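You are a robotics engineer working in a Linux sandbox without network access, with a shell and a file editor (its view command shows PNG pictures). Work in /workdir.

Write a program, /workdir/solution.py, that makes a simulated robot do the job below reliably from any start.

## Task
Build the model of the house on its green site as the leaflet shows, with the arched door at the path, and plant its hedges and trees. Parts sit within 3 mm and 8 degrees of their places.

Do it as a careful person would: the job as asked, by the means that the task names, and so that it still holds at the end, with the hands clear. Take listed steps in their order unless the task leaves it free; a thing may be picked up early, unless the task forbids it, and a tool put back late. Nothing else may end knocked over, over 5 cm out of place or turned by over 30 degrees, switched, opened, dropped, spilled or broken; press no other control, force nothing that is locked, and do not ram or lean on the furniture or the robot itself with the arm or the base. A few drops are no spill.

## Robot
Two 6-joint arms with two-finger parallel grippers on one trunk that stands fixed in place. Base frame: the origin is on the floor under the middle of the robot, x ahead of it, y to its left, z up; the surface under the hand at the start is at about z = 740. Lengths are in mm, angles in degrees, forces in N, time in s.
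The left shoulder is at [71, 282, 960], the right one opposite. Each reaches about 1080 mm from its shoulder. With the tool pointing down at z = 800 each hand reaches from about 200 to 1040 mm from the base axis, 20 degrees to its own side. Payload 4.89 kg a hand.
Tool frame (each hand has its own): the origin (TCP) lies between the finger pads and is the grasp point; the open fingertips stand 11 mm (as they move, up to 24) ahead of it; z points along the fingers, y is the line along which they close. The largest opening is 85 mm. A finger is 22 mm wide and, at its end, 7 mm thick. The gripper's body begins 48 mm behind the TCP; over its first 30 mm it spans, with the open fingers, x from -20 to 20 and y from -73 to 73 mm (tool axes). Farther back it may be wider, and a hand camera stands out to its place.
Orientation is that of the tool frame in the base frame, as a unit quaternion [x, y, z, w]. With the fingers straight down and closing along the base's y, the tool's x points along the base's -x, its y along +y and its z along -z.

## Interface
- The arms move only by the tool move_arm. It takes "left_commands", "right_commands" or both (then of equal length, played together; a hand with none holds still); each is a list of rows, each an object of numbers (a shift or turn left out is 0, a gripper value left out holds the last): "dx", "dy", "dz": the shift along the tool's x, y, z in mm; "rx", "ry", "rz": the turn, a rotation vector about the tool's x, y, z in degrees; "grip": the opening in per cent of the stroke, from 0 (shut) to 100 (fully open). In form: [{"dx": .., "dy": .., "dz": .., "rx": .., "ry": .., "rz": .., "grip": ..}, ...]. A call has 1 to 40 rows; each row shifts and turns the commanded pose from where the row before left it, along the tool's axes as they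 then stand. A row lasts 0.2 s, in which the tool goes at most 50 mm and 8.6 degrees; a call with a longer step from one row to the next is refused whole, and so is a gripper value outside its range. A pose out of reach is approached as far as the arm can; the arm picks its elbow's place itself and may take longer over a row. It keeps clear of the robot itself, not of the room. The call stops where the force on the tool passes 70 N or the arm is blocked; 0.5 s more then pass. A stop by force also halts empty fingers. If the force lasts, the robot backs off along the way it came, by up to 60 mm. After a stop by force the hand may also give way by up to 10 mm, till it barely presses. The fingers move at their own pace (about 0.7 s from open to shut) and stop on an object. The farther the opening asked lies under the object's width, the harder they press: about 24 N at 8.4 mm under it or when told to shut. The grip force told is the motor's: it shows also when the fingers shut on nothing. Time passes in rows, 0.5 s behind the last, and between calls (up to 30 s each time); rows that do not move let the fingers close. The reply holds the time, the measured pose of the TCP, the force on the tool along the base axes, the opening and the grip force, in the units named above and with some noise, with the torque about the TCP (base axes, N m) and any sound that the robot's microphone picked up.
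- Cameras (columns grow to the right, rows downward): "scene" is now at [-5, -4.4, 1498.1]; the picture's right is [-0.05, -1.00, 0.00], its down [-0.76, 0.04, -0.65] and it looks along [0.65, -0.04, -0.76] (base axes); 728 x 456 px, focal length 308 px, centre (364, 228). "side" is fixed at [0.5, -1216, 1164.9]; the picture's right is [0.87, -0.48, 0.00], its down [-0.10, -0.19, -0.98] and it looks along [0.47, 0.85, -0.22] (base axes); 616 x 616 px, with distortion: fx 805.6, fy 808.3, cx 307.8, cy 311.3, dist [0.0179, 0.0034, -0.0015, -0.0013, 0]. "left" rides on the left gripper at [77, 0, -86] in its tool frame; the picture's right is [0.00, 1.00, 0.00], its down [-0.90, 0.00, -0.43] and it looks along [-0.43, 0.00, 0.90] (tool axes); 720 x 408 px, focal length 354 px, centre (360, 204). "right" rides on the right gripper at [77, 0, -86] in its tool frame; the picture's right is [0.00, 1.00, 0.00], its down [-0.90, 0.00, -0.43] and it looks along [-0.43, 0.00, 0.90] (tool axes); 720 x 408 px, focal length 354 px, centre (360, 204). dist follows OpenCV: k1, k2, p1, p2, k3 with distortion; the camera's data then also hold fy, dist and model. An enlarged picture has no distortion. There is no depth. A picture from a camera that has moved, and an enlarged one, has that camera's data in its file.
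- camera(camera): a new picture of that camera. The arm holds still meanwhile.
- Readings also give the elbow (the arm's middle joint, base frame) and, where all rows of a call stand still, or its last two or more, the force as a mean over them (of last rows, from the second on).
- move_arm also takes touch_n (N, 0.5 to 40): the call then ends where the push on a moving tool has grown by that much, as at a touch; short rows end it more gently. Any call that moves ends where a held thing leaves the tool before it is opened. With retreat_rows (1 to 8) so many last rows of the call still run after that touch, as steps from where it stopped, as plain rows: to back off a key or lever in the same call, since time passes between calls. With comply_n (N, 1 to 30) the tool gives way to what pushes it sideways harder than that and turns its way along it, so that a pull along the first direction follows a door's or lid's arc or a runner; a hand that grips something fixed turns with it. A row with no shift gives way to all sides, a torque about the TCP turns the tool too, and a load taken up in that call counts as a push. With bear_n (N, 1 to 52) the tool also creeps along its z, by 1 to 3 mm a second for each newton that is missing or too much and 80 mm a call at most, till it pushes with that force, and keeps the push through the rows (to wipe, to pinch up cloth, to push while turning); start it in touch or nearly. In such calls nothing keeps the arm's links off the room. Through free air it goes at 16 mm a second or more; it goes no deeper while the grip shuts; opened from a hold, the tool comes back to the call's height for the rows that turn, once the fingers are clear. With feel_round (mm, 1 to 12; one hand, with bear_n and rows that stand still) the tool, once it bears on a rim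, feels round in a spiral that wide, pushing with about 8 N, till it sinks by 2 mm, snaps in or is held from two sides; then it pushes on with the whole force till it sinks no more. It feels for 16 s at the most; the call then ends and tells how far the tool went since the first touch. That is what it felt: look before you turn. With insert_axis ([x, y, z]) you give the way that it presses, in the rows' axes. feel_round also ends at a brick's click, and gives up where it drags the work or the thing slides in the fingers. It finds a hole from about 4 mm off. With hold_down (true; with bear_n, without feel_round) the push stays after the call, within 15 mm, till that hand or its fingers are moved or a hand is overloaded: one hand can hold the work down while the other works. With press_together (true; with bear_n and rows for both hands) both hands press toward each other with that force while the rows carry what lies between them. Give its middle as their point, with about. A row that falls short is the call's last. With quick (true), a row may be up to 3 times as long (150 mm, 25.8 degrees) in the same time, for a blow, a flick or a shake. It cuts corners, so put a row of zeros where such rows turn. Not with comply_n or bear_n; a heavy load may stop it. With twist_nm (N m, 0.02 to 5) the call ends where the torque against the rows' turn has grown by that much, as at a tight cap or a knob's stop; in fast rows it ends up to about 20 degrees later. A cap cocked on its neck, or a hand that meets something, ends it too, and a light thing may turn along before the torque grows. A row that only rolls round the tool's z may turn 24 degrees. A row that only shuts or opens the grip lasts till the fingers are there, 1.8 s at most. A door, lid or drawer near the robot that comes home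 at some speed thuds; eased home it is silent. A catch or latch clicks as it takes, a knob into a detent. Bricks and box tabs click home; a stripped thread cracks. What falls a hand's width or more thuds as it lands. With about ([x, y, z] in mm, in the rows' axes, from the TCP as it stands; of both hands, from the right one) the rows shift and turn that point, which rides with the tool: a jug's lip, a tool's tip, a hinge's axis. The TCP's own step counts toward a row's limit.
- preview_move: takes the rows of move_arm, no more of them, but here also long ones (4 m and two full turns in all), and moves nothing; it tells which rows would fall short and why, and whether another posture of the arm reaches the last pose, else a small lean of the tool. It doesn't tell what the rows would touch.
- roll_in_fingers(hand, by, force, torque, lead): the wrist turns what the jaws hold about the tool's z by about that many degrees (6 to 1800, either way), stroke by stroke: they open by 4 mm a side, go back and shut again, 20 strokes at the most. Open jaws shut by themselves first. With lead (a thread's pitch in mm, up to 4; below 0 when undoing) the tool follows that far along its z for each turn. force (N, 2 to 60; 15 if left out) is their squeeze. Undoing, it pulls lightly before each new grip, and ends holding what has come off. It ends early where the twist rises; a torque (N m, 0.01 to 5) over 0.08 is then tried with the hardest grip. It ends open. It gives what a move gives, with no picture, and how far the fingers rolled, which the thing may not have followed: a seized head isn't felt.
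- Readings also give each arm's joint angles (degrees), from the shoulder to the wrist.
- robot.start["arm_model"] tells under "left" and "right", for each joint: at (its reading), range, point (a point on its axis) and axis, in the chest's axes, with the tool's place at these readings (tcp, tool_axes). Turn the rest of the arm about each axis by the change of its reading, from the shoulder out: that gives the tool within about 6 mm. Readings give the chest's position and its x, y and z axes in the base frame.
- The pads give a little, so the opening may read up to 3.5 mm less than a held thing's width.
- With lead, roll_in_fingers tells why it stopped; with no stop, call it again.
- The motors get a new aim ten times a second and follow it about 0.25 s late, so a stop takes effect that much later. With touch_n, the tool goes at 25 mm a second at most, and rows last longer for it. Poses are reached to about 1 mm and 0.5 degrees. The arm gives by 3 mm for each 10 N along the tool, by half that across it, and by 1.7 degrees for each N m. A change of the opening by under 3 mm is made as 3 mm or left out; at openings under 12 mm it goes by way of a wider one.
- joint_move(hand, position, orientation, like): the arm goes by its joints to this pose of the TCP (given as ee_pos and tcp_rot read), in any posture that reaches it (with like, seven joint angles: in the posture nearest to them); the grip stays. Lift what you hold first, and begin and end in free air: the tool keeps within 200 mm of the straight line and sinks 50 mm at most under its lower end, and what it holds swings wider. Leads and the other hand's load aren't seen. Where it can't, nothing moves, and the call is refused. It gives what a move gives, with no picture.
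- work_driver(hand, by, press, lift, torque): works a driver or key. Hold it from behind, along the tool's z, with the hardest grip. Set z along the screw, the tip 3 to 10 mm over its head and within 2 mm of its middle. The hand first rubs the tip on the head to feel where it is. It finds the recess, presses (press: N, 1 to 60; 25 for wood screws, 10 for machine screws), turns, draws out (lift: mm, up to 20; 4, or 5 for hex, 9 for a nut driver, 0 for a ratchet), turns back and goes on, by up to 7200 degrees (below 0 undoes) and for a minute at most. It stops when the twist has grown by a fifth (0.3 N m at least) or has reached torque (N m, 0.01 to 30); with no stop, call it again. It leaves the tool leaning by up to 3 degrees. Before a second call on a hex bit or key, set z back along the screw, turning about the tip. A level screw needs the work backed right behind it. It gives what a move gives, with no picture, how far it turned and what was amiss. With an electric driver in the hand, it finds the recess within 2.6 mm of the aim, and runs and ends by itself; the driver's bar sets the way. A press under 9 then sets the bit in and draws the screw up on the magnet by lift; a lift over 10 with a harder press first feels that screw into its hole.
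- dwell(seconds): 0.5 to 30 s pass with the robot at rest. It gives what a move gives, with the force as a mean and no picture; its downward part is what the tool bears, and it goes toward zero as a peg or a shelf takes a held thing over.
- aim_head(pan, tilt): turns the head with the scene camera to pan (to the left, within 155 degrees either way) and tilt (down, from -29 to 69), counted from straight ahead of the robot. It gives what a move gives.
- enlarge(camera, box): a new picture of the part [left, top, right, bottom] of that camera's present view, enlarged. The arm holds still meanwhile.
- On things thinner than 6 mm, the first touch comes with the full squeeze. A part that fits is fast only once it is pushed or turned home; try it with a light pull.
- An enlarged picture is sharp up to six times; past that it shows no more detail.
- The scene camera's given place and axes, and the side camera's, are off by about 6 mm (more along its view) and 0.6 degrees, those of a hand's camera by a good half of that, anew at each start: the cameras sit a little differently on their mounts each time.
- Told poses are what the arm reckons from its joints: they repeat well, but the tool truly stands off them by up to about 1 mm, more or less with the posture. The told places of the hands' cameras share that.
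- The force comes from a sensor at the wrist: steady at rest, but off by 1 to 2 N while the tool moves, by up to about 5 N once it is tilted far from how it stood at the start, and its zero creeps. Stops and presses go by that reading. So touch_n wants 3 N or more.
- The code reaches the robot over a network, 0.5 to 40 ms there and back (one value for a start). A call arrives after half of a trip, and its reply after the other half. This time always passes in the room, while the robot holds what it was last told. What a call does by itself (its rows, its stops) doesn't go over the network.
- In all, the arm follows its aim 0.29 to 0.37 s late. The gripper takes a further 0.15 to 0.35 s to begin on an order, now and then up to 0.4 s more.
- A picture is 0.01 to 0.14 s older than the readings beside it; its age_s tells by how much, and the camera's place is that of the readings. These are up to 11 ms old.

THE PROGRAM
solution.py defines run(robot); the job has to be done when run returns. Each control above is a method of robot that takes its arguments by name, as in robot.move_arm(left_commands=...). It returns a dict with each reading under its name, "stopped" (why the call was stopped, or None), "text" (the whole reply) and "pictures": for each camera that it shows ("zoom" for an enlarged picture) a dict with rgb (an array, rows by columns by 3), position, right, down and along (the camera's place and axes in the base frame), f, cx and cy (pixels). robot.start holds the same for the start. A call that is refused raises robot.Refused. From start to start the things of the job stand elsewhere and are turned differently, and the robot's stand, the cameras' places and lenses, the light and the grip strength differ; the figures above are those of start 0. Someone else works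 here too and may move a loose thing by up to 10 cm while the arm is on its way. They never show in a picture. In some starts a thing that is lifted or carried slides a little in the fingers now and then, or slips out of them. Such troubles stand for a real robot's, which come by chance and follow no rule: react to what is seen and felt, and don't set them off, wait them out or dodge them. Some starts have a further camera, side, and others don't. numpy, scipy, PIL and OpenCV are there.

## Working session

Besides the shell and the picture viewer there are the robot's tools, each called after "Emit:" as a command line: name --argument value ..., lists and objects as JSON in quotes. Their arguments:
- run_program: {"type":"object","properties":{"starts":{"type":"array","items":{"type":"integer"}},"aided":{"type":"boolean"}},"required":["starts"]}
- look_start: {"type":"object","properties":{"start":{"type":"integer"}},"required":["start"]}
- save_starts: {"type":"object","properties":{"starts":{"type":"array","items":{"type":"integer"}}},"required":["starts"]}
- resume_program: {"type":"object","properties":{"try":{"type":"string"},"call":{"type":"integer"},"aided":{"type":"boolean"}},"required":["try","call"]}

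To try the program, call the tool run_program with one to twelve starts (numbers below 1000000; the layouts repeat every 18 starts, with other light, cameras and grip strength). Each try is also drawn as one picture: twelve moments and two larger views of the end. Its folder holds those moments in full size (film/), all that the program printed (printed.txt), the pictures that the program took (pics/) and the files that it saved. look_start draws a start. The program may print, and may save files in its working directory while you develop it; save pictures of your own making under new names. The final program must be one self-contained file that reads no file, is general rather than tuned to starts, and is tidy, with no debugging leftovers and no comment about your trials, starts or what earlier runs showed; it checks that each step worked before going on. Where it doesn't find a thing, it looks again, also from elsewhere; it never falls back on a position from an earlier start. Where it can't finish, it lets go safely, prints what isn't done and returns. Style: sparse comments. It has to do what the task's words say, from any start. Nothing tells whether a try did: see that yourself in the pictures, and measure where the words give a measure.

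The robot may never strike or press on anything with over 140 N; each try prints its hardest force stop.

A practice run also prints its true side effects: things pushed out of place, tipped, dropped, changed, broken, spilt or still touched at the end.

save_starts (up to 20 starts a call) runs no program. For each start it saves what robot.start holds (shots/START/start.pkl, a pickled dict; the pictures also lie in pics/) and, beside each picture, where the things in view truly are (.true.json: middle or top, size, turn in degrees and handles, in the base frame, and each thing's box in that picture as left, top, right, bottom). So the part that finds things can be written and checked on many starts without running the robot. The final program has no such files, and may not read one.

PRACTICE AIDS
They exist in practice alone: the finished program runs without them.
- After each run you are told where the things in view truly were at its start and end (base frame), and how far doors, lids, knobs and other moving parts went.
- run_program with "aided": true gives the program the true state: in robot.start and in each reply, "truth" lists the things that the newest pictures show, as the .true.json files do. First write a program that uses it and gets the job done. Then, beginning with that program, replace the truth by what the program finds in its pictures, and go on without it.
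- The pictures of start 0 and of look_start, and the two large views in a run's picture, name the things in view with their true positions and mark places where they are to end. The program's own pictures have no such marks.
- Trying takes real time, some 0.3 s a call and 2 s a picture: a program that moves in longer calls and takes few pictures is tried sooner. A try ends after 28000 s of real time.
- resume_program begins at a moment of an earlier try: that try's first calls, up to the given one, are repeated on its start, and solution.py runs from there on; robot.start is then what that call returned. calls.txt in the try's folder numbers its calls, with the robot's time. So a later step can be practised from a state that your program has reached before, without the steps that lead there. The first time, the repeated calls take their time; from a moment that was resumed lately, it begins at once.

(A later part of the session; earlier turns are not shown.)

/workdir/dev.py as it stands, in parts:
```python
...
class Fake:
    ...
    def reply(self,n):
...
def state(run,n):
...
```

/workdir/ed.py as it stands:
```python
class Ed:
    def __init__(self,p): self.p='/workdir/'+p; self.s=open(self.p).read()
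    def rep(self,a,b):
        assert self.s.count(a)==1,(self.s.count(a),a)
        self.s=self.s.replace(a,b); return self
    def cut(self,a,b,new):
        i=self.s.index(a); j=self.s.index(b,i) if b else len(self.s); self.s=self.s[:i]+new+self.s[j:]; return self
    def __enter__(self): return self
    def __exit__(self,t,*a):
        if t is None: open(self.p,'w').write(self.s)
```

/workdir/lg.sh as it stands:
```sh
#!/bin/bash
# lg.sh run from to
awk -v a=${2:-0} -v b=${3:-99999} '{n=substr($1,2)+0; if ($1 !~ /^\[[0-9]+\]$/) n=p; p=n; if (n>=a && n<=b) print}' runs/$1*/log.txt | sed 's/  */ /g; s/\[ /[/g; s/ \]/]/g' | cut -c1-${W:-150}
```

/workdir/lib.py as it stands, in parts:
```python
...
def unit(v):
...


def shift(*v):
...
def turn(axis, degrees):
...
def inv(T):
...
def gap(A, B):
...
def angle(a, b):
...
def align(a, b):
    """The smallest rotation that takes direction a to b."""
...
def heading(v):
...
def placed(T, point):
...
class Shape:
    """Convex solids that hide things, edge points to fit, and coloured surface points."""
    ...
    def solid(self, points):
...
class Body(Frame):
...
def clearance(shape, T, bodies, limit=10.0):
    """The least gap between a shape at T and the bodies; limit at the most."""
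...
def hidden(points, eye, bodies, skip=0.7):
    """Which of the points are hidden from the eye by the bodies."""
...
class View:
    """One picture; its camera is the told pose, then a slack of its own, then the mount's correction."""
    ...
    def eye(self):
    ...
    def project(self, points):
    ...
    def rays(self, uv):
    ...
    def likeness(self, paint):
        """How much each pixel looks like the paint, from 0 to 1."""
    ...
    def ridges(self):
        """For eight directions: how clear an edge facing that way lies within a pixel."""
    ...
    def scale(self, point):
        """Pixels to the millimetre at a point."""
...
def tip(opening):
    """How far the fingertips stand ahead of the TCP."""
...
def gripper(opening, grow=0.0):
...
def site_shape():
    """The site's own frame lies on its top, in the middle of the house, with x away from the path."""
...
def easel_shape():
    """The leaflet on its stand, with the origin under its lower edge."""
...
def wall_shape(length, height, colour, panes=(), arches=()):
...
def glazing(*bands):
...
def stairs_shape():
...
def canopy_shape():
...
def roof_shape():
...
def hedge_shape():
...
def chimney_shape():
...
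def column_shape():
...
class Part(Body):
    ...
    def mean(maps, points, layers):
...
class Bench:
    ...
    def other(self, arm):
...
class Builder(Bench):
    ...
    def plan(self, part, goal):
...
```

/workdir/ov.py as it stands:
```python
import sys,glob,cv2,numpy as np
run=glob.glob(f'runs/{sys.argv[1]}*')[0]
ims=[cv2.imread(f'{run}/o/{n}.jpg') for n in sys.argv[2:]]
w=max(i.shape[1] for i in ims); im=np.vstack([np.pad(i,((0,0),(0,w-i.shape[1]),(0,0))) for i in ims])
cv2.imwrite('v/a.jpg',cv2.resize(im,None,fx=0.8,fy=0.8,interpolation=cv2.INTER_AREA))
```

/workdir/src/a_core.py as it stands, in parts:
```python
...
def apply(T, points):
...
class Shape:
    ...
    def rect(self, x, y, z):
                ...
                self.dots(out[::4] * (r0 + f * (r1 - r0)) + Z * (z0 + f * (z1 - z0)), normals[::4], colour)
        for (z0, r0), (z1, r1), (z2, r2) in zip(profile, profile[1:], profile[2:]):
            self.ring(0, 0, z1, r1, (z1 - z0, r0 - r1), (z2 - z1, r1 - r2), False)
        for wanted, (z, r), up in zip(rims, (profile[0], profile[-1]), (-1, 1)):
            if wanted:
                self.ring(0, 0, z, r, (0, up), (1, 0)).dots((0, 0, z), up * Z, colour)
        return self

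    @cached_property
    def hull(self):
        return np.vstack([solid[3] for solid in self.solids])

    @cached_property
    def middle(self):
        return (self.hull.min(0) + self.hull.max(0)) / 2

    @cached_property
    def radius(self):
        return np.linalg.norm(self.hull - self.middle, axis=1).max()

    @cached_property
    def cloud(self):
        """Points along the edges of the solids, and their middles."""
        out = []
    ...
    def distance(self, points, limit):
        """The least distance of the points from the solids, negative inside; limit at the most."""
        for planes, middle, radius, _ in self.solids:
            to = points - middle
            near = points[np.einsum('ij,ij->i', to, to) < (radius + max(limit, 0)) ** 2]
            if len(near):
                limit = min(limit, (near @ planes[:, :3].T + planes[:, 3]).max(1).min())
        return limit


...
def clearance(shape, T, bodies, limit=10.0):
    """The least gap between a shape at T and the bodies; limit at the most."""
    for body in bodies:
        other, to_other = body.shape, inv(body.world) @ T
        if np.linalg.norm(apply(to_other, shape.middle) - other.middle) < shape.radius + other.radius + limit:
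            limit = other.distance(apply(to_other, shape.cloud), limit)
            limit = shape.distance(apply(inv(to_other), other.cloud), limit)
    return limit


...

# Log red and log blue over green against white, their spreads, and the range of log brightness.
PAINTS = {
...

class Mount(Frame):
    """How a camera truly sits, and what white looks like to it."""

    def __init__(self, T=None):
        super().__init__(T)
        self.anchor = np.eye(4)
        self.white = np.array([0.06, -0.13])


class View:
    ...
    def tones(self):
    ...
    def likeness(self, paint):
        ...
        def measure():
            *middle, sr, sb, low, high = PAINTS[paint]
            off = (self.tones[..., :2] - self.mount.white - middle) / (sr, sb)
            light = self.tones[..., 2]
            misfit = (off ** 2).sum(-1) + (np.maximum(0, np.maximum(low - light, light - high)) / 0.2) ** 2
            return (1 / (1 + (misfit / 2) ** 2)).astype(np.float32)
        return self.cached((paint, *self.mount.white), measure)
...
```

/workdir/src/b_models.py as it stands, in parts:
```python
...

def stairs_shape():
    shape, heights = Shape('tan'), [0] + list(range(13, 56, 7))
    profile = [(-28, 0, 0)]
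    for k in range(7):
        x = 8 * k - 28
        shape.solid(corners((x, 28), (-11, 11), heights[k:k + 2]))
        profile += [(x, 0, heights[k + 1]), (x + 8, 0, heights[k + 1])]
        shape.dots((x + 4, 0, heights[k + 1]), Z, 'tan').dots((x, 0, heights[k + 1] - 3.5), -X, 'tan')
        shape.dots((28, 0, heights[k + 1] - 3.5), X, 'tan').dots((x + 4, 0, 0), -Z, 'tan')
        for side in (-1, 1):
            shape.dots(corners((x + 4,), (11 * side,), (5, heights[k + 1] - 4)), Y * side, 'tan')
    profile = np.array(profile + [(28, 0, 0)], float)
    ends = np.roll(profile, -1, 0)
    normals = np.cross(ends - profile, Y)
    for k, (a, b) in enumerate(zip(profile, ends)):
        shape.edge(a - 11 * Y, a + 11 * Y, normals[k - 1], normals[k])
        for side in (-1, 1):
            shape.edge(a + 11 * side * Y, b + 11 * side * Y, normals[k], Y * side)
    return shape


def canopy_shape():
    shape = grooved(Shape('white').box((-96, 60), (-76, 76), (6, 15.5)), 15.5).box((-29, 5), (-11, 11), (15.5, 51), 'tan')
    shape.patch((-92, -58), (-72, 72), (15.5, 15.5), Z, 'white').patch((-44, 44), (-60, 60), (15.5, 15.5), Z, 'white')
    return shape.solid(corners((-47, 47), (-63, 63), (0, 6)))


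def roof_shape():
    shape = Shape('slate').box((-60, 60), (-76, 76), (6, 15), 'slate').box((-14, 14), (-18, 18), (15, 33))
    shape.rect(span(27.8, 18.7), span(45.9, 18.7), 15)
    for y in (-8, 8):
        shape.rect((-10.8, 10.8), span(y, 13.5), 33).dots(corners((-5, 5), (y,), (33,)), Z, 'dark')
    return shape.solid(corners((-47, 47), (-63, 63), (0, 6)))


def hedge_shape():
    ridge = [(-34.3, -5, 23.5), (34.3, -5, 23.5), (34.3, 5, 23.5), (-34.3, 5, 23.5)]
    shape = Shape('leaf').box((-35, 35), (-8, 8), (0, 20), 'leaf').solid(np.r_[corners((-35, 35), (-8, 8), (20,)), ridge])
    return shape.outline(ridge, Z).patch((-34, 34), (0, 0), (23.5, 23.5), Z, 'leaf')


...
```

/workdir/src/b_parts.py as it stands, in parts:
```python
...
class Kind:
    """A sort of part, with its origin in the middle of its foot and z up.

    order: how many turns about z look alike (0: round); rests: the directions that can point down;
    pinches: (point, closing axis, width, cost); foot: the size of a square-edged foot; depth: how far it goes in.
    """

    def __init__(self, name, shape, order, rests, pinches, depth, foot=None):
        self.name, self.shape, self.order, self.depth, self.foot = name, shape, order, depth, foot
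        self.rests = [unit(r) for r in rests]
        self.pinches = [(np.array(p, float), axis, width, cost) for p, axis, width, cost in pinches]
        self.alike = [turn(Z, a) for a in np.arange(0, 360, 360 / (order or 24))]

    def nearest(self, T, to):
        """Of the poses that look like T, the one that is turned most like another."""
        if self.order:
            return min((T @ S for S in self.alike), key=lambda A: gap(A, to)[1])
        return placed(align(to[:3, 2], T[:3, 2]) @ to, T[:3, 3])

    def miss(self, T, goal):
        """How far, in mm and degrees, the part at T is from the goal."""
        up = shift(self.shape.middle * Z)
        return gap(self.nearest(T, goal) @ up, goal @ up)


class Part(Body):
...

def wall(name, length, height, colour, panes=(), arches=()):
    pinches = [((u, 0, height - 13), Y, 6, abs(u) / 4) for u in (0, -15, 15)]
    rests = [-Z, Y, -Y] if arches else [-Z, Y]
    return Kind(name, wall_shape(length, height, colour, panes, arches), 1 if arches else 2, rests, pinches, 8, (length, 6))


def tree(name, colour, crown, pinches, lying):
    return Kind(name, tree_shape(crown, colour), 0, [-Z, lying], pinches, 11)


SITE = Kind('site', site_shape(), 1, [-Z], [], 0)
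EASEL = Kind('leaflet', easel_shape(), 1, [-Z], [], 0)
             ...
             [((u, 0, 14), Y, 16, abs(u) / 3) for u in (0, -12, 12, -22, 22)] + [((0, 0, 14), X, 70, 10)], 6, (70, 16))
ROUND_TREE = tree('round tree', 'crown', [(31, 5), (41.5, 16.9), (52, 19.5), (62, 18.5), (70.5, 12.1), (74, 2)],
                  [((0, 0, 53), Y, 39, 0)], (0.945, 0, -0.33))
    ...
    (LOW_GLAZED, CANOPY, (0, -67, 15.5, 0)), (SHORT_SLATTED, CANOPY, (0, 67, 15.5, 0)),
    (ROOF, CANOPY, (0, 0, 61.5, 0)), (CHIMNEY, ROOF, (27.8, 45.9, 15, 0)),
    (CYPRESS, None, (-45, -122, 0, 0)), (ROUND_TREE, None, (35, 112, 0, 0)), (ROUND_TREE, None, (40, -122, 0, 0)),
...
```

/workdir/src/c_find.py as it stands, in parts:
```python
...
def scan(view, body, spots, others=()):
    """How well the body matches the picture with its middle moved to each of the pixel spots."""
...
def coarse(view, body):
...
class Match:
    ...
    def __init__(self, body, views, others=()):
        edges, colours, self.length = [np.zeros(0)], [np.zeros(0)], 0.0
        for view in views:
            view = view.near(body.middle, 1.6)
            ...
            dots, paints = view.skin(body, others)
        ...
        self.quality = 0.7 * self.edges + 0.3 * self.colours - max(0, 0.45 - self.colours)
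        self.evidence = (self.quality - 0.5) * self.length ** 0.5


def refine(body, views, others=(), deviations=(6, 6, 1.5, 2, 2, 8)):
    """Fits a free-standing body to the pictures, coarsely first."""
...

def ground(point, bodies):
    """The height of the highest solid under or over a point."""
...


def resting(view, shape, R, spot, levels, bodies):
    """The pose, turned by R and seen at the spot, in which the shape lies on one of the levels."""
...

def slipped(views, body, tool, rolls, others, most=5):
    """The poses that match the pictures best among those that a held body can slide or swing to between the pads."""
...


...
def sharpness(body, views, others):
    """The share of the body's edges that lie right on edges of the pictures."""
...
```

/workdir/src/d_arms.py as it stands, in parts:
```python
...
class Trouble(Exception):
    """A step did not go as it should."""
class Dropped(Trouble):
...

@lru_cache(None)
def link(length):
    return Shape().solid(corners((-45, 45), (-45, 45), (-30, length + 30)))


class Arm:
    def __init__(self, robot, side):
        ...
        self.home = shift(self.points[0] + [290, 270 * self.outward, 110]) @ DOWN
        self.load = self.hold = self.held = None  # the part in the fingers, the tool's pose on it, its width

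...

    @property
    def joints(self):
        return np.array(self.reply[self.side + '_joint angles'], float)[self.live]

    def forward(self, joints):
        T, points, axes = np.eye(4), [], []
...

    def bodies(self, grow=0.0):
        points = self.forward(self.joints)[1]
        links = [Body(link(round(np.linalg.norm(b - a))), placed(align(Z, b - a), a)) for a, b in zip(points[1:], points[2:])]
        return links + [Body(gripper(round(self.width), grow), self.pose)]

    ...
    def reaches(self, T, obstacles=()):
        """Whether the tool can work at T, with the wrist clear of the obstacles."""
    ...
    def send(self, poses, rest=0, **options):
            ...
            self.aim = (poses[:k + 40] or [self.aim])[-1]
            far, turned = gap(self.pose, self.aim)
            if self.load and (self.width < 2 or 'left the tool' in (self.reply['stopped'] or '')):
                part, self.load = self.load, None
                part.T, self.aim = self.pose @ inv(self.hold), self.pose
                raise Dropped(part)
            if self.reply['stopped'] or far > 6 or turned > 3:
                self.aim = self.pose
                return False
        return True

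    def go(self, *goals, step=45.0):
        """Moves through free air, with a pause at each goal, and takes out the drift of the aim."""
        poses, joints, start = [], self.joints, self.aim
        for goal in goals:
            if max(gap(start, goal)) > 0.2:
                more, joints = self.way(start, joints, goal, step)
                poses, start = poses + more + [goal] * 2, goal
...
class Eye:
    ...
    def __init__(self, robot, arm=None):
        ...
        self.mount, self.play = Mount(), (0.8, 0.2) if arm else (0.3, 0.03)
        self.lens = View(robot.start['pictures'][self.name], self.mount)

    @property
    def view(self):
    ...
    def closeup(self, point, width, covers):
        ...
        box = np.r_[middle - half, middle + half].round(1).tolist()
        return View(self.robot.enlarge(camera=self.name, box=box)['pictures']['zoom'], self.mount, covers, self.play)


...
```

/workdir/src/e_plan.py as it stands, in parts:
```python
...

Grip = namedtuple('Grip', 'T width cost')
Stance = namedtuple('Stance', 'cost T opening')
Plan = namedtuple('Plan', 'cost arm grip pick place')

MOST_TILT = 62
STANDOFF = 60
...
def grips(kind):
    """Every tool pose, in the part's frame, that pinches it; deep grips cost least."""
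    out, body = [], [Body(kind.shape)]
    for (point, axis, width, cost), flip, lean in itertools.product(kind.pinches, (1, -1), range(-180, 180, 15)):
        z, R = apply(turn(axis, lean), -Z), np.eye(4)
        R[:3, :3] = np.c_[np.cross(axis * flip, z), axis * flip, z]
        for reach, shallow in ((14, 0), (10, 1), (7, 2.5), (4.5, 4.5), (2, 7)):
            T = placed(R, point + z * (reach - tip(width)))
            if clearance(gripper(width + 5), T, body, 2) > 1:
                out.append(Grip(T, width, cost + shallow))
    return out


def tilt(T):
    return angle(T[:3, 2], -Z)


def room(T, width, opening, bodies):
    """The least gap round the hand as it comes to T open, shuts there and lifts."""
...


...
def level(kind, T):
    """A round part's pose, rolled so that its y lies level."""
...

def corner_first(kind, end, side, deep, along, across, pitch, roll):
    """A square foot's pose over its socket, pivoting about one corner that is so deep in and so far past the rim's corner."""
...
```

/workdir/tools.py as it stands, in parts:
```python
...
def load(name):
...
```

```bash
cd /workdir; cp -r src src_v1; cat > t.py <<'EOF'
from ed import Ed
with Ed('src/a_core.py') as e:
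    e.cut("# Log red and log blue over green","class Mount",'''# Log red and log blue over green, and log brightness, all against white: in the shade, in the light, and their spreads.
PAINTS = {
    'lawn': ((-0.12, -0.8, -0.9), (-0.28, -0.75, -0.2), (0.14, 0.22)),
    'white': ((0.3, -0.22, -1.1), (0, 0.04, -0.1), (0.12, 0.14)),
    'stone': ((0.53, -0.2, -1.9), (0.1, 0, -0.7), (0.12, 0.14)),
    'rust': ((1.05, -0.35, -1.9), (0.65, -0.8, -0.5), (0.19, 0.24)),
    'blue': ((0.03, 0.26, -1.6), (-0.41, 0.42, -0.3), (0.2, 0.18)),
    'tan': ((0.35, -0.47, -1.1), (0.14, -0.3, -0.2), (0.13, 0.17)),
    'oak': ((0.48, -0.52, -1.3), (0.22, -0.48, -0.2), (0.15, 0.21)),
    'brick': ((1.27, -0.13, -1.9), (1.14, -0.4, -0.4), (0.28, 0.23)),
    'leaf': ((-0.02, -0.5, -2.6), (-0.35, -0.65, -1), (0.19, 0.26)),
    'crown': ((-0.12, -0.85, -2.2), (-0.56, -0.9, -0.7), (0.18, 0.25)),
    'slate': ((0.54, -0.03, -2.5), (0.17, 0.08, -1.15), (0.11, 0.11)),
    'bark': ((0.7, -0.1, -2.9), (0.65, -0.3, -1.5), (0.3, 0.3)),
    'dark': ((0.3, 0, -4), (0.3, 0, -1.8), (0.6, 0.6)),
}


''')
    e.cut("            *middle, sr, sb, low, high = PAINTS[paint]","            return (1 / (1 + (misfit",'''            shade, light, spreads = map(np.array, PAINTS[paint])
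            bright = self.tones[..., 2]
            lit = np.clip((bright - shade[2]) / (light[2] - shade[2]), 0, 1)[..., None]
            off = (self.tones[..., :2] - self.mount.white - shade[:2] - lit * (light - shade)[:2]) / spreads
            misfit = (off ** 2).sum(-1) + ((bright - np.clip(bright, shade[2] - 0.35, light[2] + 0.65)) / 0.2) ** 2
''')
    e.rep('''    @cached_property
    def middle(self):
        return (self.hull.min(0) + self.hull.max(0)) / 2
''','''    @cached_property
    def bounds(self):
        return np.array([self.hull.min(0), self.hull.max(0)])

    @cached_property
    def middle(self):
        return self.bounds.mean(0)
''')
    e.rep('''limit at the most."""
        for planes, middle, radius, _ in self.solids:
''','''limit at the most."""
        points = points[(np.abs(points - self.middle) < self.bounds[1] - self.middle + max(limit, 0)).all(1)]
        for planes, middle, radius, _ in self.solids if len(points) else ():
''')
    e.rep('''        if np.linalg.norm(apply(to_other, shape.middle) - other.middle) < shape.radius + other.radius + limit:
''','''        hull, (low, high) = apply(to_other, shape.hull), other.bounds
        if max((hull.min(0) - high).max(), (low - hull.max(0)).max()) < max(limit, 0):
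''')
with Ed('src/b_models.py') as e:
    i=e.s.index('def stairs_shape'); j=e.s.index('def canopy_shape')
    e.s=e.s[:i]+e.s[i:j].replace("'tan'","'oak'")+e.s[j:]
    e.s=e.s.replace('23.5), (34.3','24), (34.3').replace('23.5), (-34.3','24), (-34.3').replace('23.5)]','24)]').replace('(23.5, 23.5)','(24, 24)')
    e.rep('''    for y in (-8, 8):
        shape.rect((-10.8''','''    for y in (-8, 8):
        shape.rect((-10.8''')
EOF
python3 t.py; grep -n "24)" src/b_models.py | cut -c1-140; cat > t.py <<'EOF'
from dev import *
B=state('017_start6',438) if glob.glob('runs/017_start6/o/438_*') else None
EOF
W=150 ./lg.sh 017_start6 436 450 | grep -v " send\| grip"; python3 ov.py 017_start2 463 470;
```

```text
135:    ridge = [(-34.3, -5, 24), (34.3, -5, 24), (34.3, 5, 24), (-34.3, 5, 24)]
137:    return shape.outline(ridge, Z).patch((-34, 34), (0, 0), (24, 24), Z, 'leaf')
[436] measure 0.92/0.70 3 [-0.1 66.8 60.7 0.4 0. -0.2] [-0.4 -0.5 52.7 -0. 0.1 -0.1] [-0.3 0.9 -5.1 0.]
[436] DONE 12 [1.2 0.5]
[436] STEP 13 roof
[436] plan 1s right 10.2 [0. 0. 17.] pick 0.0 t0 o38 place 2.5 t0
[442] inspect 5s [-103.8 -306.3 -21.7 -0.4 0.4 169.7] [-13. 2.8 -4. 0.]
[442] plan 0s right 10.5 [0. 0. 17.] pick -0.3 t0 o38 place 2.5 t0
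[446] inspect 1s [-91. -309.4 -21.9 0.2 0.2 169.5] [-0. -0.3 -4.2 0.]
[446] plan 0s right 10.6 [0. 0. 17.] pick -0.3 t0 o38 place 2.5 t0
```

View /workdir/v/a.jpg

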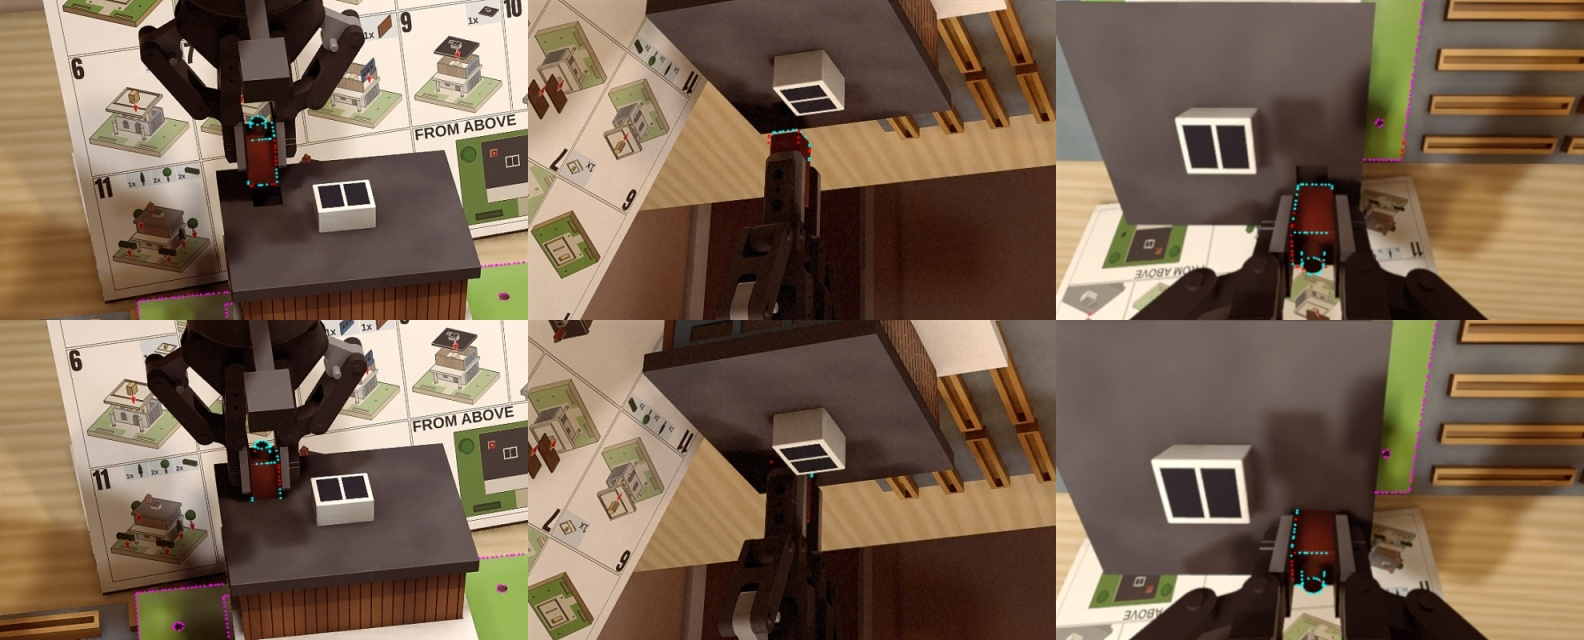

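```bash
cd /workdir; cat > t.py <<'EOF'
from ed import Ed
with Ed('src/b_parts.py') as e:
    e.cut("    order: how many turns","    def nearest",'''    order: how many turns about z look alike (0: round); rests: the directions that can point down;
    pinches: (point, closing axis, width, cost); depth: how far it goes in; flips: the axes of half turns
    that are easily overlooked; foot: the size of a square-edged foot.
    """

    def __init__(self, name, shape, order, rests, pinches, depth, flips=(), foot=None):
        self.name, self.shape, self.order, self.depth, self.foot = name, shape, order, depth, foot
        self.rests = [unit(r) for r in rests]
        self.pinches = [(np.array(p, float), axis, width, cost) for p, axis, width, cost in pinches]
        self.alike = [turn(Z, a) for a in np.arange(0, 360, 360 / (order or 24))]
        self.twins = [shift(shape.middle) @ turn(axis, 180) @ shift(-shape.middle) for axis in flips]

    @cached_property
    def any_way(self):
        """Directions all round that can point down, without those that look alike."""
        out = []
        for polar in range(0, 76 if self.shape.radius > 90 else 181, 15):
            count = int(23.9 * np.sin(np.radians(polar)) / self.order) + 1 if self.order else 1
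            out += [apply(turn(Z, 360 * k / count / max(1, self.order)) @ turn(Y, -polar), -Z) for k in range(count)]
        return out

''')
    e.cut("def wall(name","def tree(name",'''def wall(name, length, height, colour, panes=(), arches=(), depth=8):
    end, aside = length / 2 - 13, min(30, length / 2 - 12)
    pinches = [((u, 0, height - 13), Y, 6, min(abs(u) / 4, 8)) for u in sorted({0, -15, 15, -end, end})]
    pinches += [((u, 0, z), Y, 6, 10) for u, z in ((-end, height / 2), (end, height / 2), (-aside, 13), (aside, 13))]
    pinches += [((u, 0, height / 2), Z, height, 10) for u in (-aside, 0, aside)]
    pinches += [((0, 0, z), X, length, 12) for z in (12, height - 12) if length < 75]
    rests, flips = ([-Z, Y, -Y], (X, Y, Z)) if arches else ([-Z, Y], (X,))
    return Kind(name, wall_shape(length, height, colour, panes, arches), 1 if arches else 2, rests, pinches, depth, flips, (length, 6))


''')
    e.cut("SITE = Kind","ROUND_TREE =",'''SITE = Kind('site', site_shape(), 1, [-Z], [], 0, [Z])
EASEL = Kind('leaflet', easel_shape(), 1, [-Z], [], 0)
PARTITION = wall('partition', 60, 58, 'tan', [(-8, 8, 9, 46)])
STONE = wall('stone wall', 140, 66, 'stone', [(-46, -24, 30, 50), (24, 46, 30, 50)])
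ARCHED = wall('arched wall', 140, 66, 'white', arches=[(-41, -19, 21, 56.5), (10, 38, 9, 58.5)])
TALL_GLAZED = wall('tall glazed wall', 95, 66, 'blue', glazing((12, 47), (51, 60)))
SHORT_WHITE = wall('short white wall', 95, 66, 'white', [(-15, 15, 28, 52)])
LONG_SLATTED = wall('long slatted wall', 140, 54, 'rust', depth=7.3)
LOW_GLAZED = wall('low glazed wall', 95, 54, 'blue', glazing((18, 36), (40, 48)), depth=7.3)
SHORT_SLATTED = wall('short slatted wall', 95, 54, 'rust', depth=7.3)
STAIRS = Kind('staircase', stairs_shape(), 1, [-Z, Y, -Y, X, (-7, 0, 8)],
              [((10, 0, 32), Y, 22, 0), ((8, 0, 22), Y, 22, 1), ((-10, 0, 10), Y, 22, 8), ((18, 0, 10), Y, 22, 8),
               ((0, 0, 6), X, 56, 12), ((23, 0, 27.5), Z, 55, 12)], 6, (Z, Z - X))
COLUMN = Kind('column', column_shape(), 0, [-Z, X, Z], [((0, 0, 60), Y, 14, 0), ((0, 0, 40), Y, 10, 2), ((0, 0, 13), Y, 14, 8)], 11, [X])
CANOPY = Kind('canopy floor', canopy_shape(), 1, [-Z], [((-12, 0, 37), Y, 22, 0), ((-12, 0, 37), X, 34, 3)], 5.3, [Z])
ROOF = Kind('roof', roof_shape(), 1, [-Z], [((0, 0, 24), X, 28, 0), ((0, 0, 24), Y, 36, 0)], 5.2, [Z])
CHIMNEY = Kind('chimney', chimney_shape(), 4, [-Z, X], [((0, 0, 29), Y, 18, 0), ((0, 0, 7), Y, 18, 8)], 7.5, [X])
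HEDGE = Kind('hedge', hedge_shape(), 2, [-Z, Y, Z],
             [((u, 0, 14), Y, 16, abs(u) / 3) for u in (0, -12, 12, -22, 22)] + [((0, 0, 14), X, 70, 10)]
             + [((u, 0, 12), Z, 24, 8) for u in (-22, 22)], 6, [X], (70, 16))
''')
    e.rep("(0, 0, 61.5, 0)","(0, 0, 62.2, 0)")
with Ed('src/c_find.py') as e:
    e.rep('''        self.evidence = (self.quality - 0.5) * self.length ** 0.5
''','''
    @property
    def evidence(self):
        return (self.quality - 0.5) * self.length ** 0.5
''')
    e.cut("def ground(point","def slipped",'''def resting(view, shape, R, spot, floor, bodies=()):
    """The pose, turned by R and seen at the spot, in which the shape lies on the floor level or on a broad body."""
    rise = -apply(R, shape.hull - shape.middle)[:, 2].min()
    point = view.ground(spot, floor + rise)
    if bodies:
        points = view.ground(spot, floor + rise + np.arange(170, -15, -2.0)[:, None])
        under = hidden(points - Z * rise, point + Z * 1e5, [body for body in bodies if body.shape.radius > 90], 0)
        point = points[under.argmax()] if under.any() else point
    return placed(R, point - apply(R, shape.middle))


def search(view, kind, downs, floor, bodies, region, most=10):
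    """Likely poses of a kind in a picture, with one of some directions down; region tells for points whether it may be there."""
    shape, anyhow, centre = kind.shape, downs is kind.any_way, view.ground(view.size / 2, floor)
    view = view.near(centre, (24 if anyhow else 32) / shape.radius)
    spots = np.mgrid[1:view.size[0]:2, 1:view.size[1]:2].reshape(2, -1).T
    points = view.ground(spots, floor + 25)
    size = max(3, int(shape.radius * view.scale(centre)))
    colour = view.likeness(shape.colour).copy()
    for body in bodies:
        if body.shape.colour == shape.colour:
            cv2.fillConvexPoly(colour, cv2.convexHull(view.project(apply(body.world, body.shape.hull)).astype(np.int32)), 0.1)
    colour = cv2.blur(colour, (size, size))[spots[:, 1], spots[:, 0]]
    busy = cv2.blur(view.ridges.max(0), (2 * size, 2 * size))[spots[:, 1], spots[:, 0]]
    promise = np.where(region(points) & (colour > 0.12), colour * np.minimum(busy, 0.4), 0)
    promise[hidden(points, view.eye, view.covers)] = 0
    cell, found = np.inf if anyhow else max(0.07 * view.f, 0.6 * size), []
    for _ in range(8):
        if promise.max() < 0.03:
            break
        anchor = spots[promise.argmax()]
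        near = np.abs(spots - anchor).max(1) <= cell
        some = spots[np.argsort(-promise * near)[:min(1200, np.count_nonzero(promise * near))]]
        promise[near] = 0
        for down in downs:
            upright = abs(down[2]) > 0.99
            for yaw in np.arange(0, 360 / kind.order if upright else 360, 9 if anyhow else 7.5) if kind.order or not upright else [0]:
                R = turn(Z, yaw) @ align(down, -Z)
                score = scan(view, Body(shape, resting(view, shape, R, anchor, floor)), some)
                found.append((score.max(), R, anchor, some[score.argmax()]))
    poses = []
    for _, R, anchor, spot in sorted(found, key=lambda f: -f[0])[:40 * most]:
        R = align(view.rays(anchor), view.rays(spot)) @ R if anyhow else R
        if len(poses) < most and all(np.abs(spot - s).max() > size / 3 or kind.miss(R, Q)[1] > 25 for Q, s in poses):
            poses.append((R, spot))
    return [resting(view, shape, R, spot, floor, bodies) for R, spot in poses]


def lined_up(body, view, views):
    """The match and the pose of the body where, along its ray of one view, the other views agree best."""
    ray = view.eye - body.middle
    moves = np.arange(-60, 120, 2.5)[:, None] * unit(ray)
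    smalls = [coarse(other, body) for other in views if other is not view]
    score = sum(scan(small, body, small.project(body.middle + moves)) for small in smalls)
    return score.max(), shift(moves[score.argmax()]) @ body.world


def settled(kind, poses, views, others, deviations=(6, 6, 4, 8, 8, 8), doubt=None):
    """The poses fitted to the pictures, as (match, part) pairs with the most telling first."""
    pairs = []
    for T in poses:
        part = Part(kind, T)
        match = refine(part, views, others, deviations)
        match.quality -= doubt(part, others) if doubt else 0
        pairs.append((match, part))
    return sorted(pairs, key=lambda pair: -pair[0].evidence)


def best_twin(match, part, views, others, doubt=None):
    """Of a fitted part and the poses that are easily taken for it, the one that the pictures bear out best."""
    kind = part.kind
    pairs = [(match, part)] + settled(kind, [part.T @ twin for twin in kind.twins], views, others, (4, 4, 4, 5, 5, 5), doubt)
    return max(pairs, key=lambda pair: pair[0].quality + sharpness(pair[1], views, others))


''')
with Ed('src/d_arms.py') as e:
    e.cut("@lru_cache(None)\ndef link","class Arm",'''@lru_cache(None)
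def link(length, radius):
    return Shape().solid([apply(turn(Z, a), (radius, 0, z)) for a in range(0, 360, 45) for z in (-radius, length + radius)])


''')
    e.cut("        points = self.forward(self.joints)[1]\n","        return links +",'''        _, points, axes = self.forward(self.joints)
        elbow = points[2] + axes[2] * (axes[2] @ (points[1] - points[2]))
        points = [points[1], elbow, *points[2:]]
        links = [Body(link(round(np.linalg.norm(b - a)), radius), placed(align(Z, b - a), a))
                 for a, b, radius in zip(points, points[1:], (65, 75, 55, 55, 55))]
''')
    e.rep('''            far, turned = gap(self.pose, self.aim)
            if self.load and (self.width < 2 or 'left the tool' in (self.reply['stopped'] or '')):
                part, self.load = self.load, None
                part.T, self.aim = self.pose @ inv(self.hold), self.pose
                raise Dropped(part)
            if self.reply['stopped'] or far > 6 or turned > 3:
                self.aim = self.pose
                return False
        return True
''','''            far, turned = gap(self.pose, self.aim)
            why = self.reply['stopped'] or ''
            short = bool(why) or far > 6 or turned > 3
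            if short:
                self.aim = self.pose
            if self.load:
                self.load.T = self.pose @ inv(self.hold)
                if self.width < 2 or 'left the tool' in why:
                    part, self.load = self.load, None
                    raise Dropped(part)
            if 'passed its limit' in why:
                raise Trouble('the hand ran into something')
            if short:
                return False
        return True
''')
    e.rep("self.load = self.hold = self.held = None  # the part in the fingers, the tool's pose on it, its width","self.load = self.hold = None  # the part in the fingers, and the tool's pose on it")
    e.rep('''        self.lens = View(robot.start['pictures'][self.name], self.mount)
''','''        self.lens = View(robot.start['pictures'][self.name], self.mount)
        self.parked = None  # how the camera stands off its told pose while the arm is parked
''')
    e.rep('''        return View(self.robot.enlarge(camera=self.name, box=box)['pictures']['zoom'], self.mount, covers, self.play)
''','''        view = View(self.robot.enlarge(camera=self.name, box=box)['pictures']['zoom'], self.mount, covers, self.play)
        if self.parked is not None and gap(self.arm.pose, self.arm.home)[0] < 10:
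            view.slack.anchor = view.slack.T = view.slack.T @ self.parked
            view.play = view.play / 2
        return view
''')
with Ed('src/e_plan.py') as e:
    e.rep("'T width cost')","'T width cost family')")
    e.rep("Plan = namedtuple('Plan', 'cost arm grip pick place')","Plan = namedtuple('Plan', 'cost arm grip stance')")
    e.cut("    out, body = [], [Body(kind.shape)]","def tilt(",'''    out, body = [], [Body(kind.shape)]
    choices = itertools.product(kind.pinches, (1, -1) if kind.order == 1 else (1,), range(-180, 180, 15))
    for family, ((point, axis, width, cost), flip, lean) in enumerate(choices):
        z, R = apply(turn(axis, lean), X if axis is Z else -Z), np.eye(4)
        R[:3, :3] = np.c_[np.cross(axis * flip, z), axis * flip, z]
        for reach, shallow in ((14, 0), (10, 1), (7, 2.5), (4.5, 4.5), (1.7, 7)):
            T = placed(R, point + z * (reach - tip(width)))
            if clearance(gripper(width + 5), T, body, 2) > 1:
                out.append(Grip(T, width, cost + shallow, family))
    return out


''')
    e.cut("def room(","def corner_first",'''def backed(T, by=STANDOFF):
    return T @ shift(0, 0, -by)


def room(T, width, opening, bodies):
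    """The least gap round the hand as it comes to T open, shuts there and lifts."""
    least = clearance(gripper(width), T, bodies, 6)
    for pose in [backed(T, d) for d in (0, 20, 40, STANDOFF)] + [shift(0, 0, d) @ T for d in (20, 50) if tilt(T) > 5]:
        if least > 0.6:
            least = clearance(gripper(opening), pose, bodies, least)
    return least


def postures(kind, T):
    """The poses that look like T; a round part is first rolled so that its y lies level."""
    if not kind.order and abs(T[2, 2]) < 0.995:
        T = T @ turn(Z, heading(T[2, :2]))
    return [T @ S for S in kind.alike]


class Spot:
    """A pose at which a part is taken or set down, among obstacles.

    margins: how much wider than the part the fingers may open there; extra: a further cost of (arm, hold, width, tool pose).
    """

    def __init__(self, kind, T, bodies, margins, extra=None):
        self.kind, self.poses, self.bodies, self.margins, self.extra = kind, postures(kind, T), bodies, margins, extra

    def lean(self, hold):
        """The least cost of the tool's tilt."""
        least = np.degrees(np.arccos(np.clip(max(-T[2, :3] @ hold[:3, 2] for T in self.poses), -1, 1)))
        return (least / 15) ** 2 if least < MOST_TILT else np.inf

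    def stance(self, arm, hold, width, budget, facing_way):
        """The cheapest tool pose to work at with a hold, and the opening to use there."""
        def effort(T):
            return (tilt(T) / 15) ** 2 + angle(T[:3, 0], facing_way) * np.linalg.norm(facing_way) / 300

        best = None
        for T in sorted((pose @ hold for pose in self.poses), key=effort):
            if effort(T) >= budget:
                break
            if tilt(T) > MOST_TILT:
                continue
            free, opening = 0.6, None
            for margin in self.margins:
                wide = min(85, width + margin)
                least = min(room(T, width, wide, self.bodies), (wide - width) * 0.6)
                if least < free:
                    break
                free, opening = least + 0.01, wide
            cost = effort(T) + (6 - free) ** 2 / 3
            if opening and cost < budget and all(arm.reaches(P, self.bodies) for P in (T, shift(0, 0, 50) @ backed(T))):
                cost += self.extra(arm, hold, width, T) if self.extra else 0
                if cost < budget:
                    best, budget = Stance(cost - 0.3, T, opening), cost - 0.3
        return best

    def plans(self, arm, facing_way, most=14):
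        """The cheapest grips that an arm can use here, no two of a family."""
        found = {}
        for grip in sorted(grips(self.kind), key=lambda grip: grip.cost + self.lean(grip.T)):
            if len(found) < most and grip.family not in found and self.lean(grip.T) < np.inf:
                if stance := self.stance(arm, grip.T, grip.width, 60, facing_way):
                    found[grip.family] = Plan(grip.cost + stance.cost + strain(arm, stance.T), arm, grip, stance)
        return sorted(found.values(), key=lambda plan: plan.cost)


def strain(arm, T):
    return np.linalg.norm(T[:3, 3] - arm.points[0]) / 100


def direct_plan(arms, start, goal):
    """The best arm and grip to take a part from one spot to another."""
    options = []
    for grip, arm in itertools.product(grips(start.kind), arms):
        base, later = grip.cost + strain(arm, start.poses[0]), goal.lean(grip.T)
        options.append((base + start.lean(grip.T) + later, base, later, arm, grip))
    best = Plan(65, None, None, None)
    for bound, base, later, arm, grip in sorted(options, key=lambda option: option[0]):
        if bound >= best.cost:
            break
        pick = start.stance(arm, grip.T, grip.width, best.cost - base - later, 3 * arm.aim[:3, 0])
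        place = pick and goal.stance(arm, grip.T, grip.width, best.cost - base - pick.cost, -X)
        if place:
            best = Plan(base + pick.cost + place.cost, arm, grip, pick)
    return best if best.arm else None


def meeting(shape, hands, points, bodies):
    """The lowest pose of a part at which two hands, given as (arm, hold, opening), can both hold it."""
    a, b = (hold[:3, 2] for _, hold, _ in hands)
    R = align(a - b, -Y * hands[0][0].outward)
    down = apply(R, a + b + 0.01 * hands[0][1][:3, 0])
    R = turn(Y, 180 - np.degrees(np.arctan2(down[0], down[2]))) @ R
    turns = [turn(Z, yaw) @ turn(Y, lean) @ turn(X, roll) @ R for lean in (0, -30, 30, -60, 90, -90, 180) for yaw in (0, 25, -25) for roll in (0, 20, -20)]
    middle = points.mean(0)

    def reached(T, obstacles):
        return all(tilt(T @ hold) < 100 and arm.reaches(backed(T @ hold, d), obstacles) for arm, hold, _ in hands for d in (0, STANDOFF))
    turns = list(itertools.islice((Q for Q in turns if reached(placed(Q, middle), ())), 4))
    for point, Q in itertools.product(points, turns):
        T = placed(Q, point - apply(Q, shape.middle))
        tools = [(gripper(opening), backed(T @ hold, d)) for _, hold, opening in hands for d in (0, STANDOFF)]
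        if all(clearance(body, pose, bodies, 18) >= 18 for body, pose in [(shape, T)] + tools) and reached(T, bodies):
            return T


def relay(giver, hold, width, offers, kind, points, bodies):
    """The cheapest of the other arm's plans whose grip it can take from the giver; its stance is that of the meeting."""
    def clear(moving, opening, still, shut):
        return all(clearance(gripper(opening), backed(moving, d), [Body(gripper(shut), still)], 6) >= 6 for d in (0, 20, 40, STANDOFF))

    tries = 0
    for offer, S in itertools.product(offers, kind.alike):
        take, opening, letting = S @ offer.grip.T, min(85, offer.grip.width + 16), min(85, width + 12)
        if tries < 3 and angle(take[:3, 2], hold[:3, 2]) > 55 and clear(take, opening, hold, width) and clear(hold, letting, take, offer.grip.width):
            tries += 1
            T = meeting(kind.shape, [(giver, hold, letting), (offer.arm, take, opening)], points, bodies)
            if T is not None:
                return Plan(offer.cost, offer.arm, offer.grip._replace(T=take), Stance(0, T @ take, opening))


''')
EOF
python3 t.py
```

```text
(no output)
```

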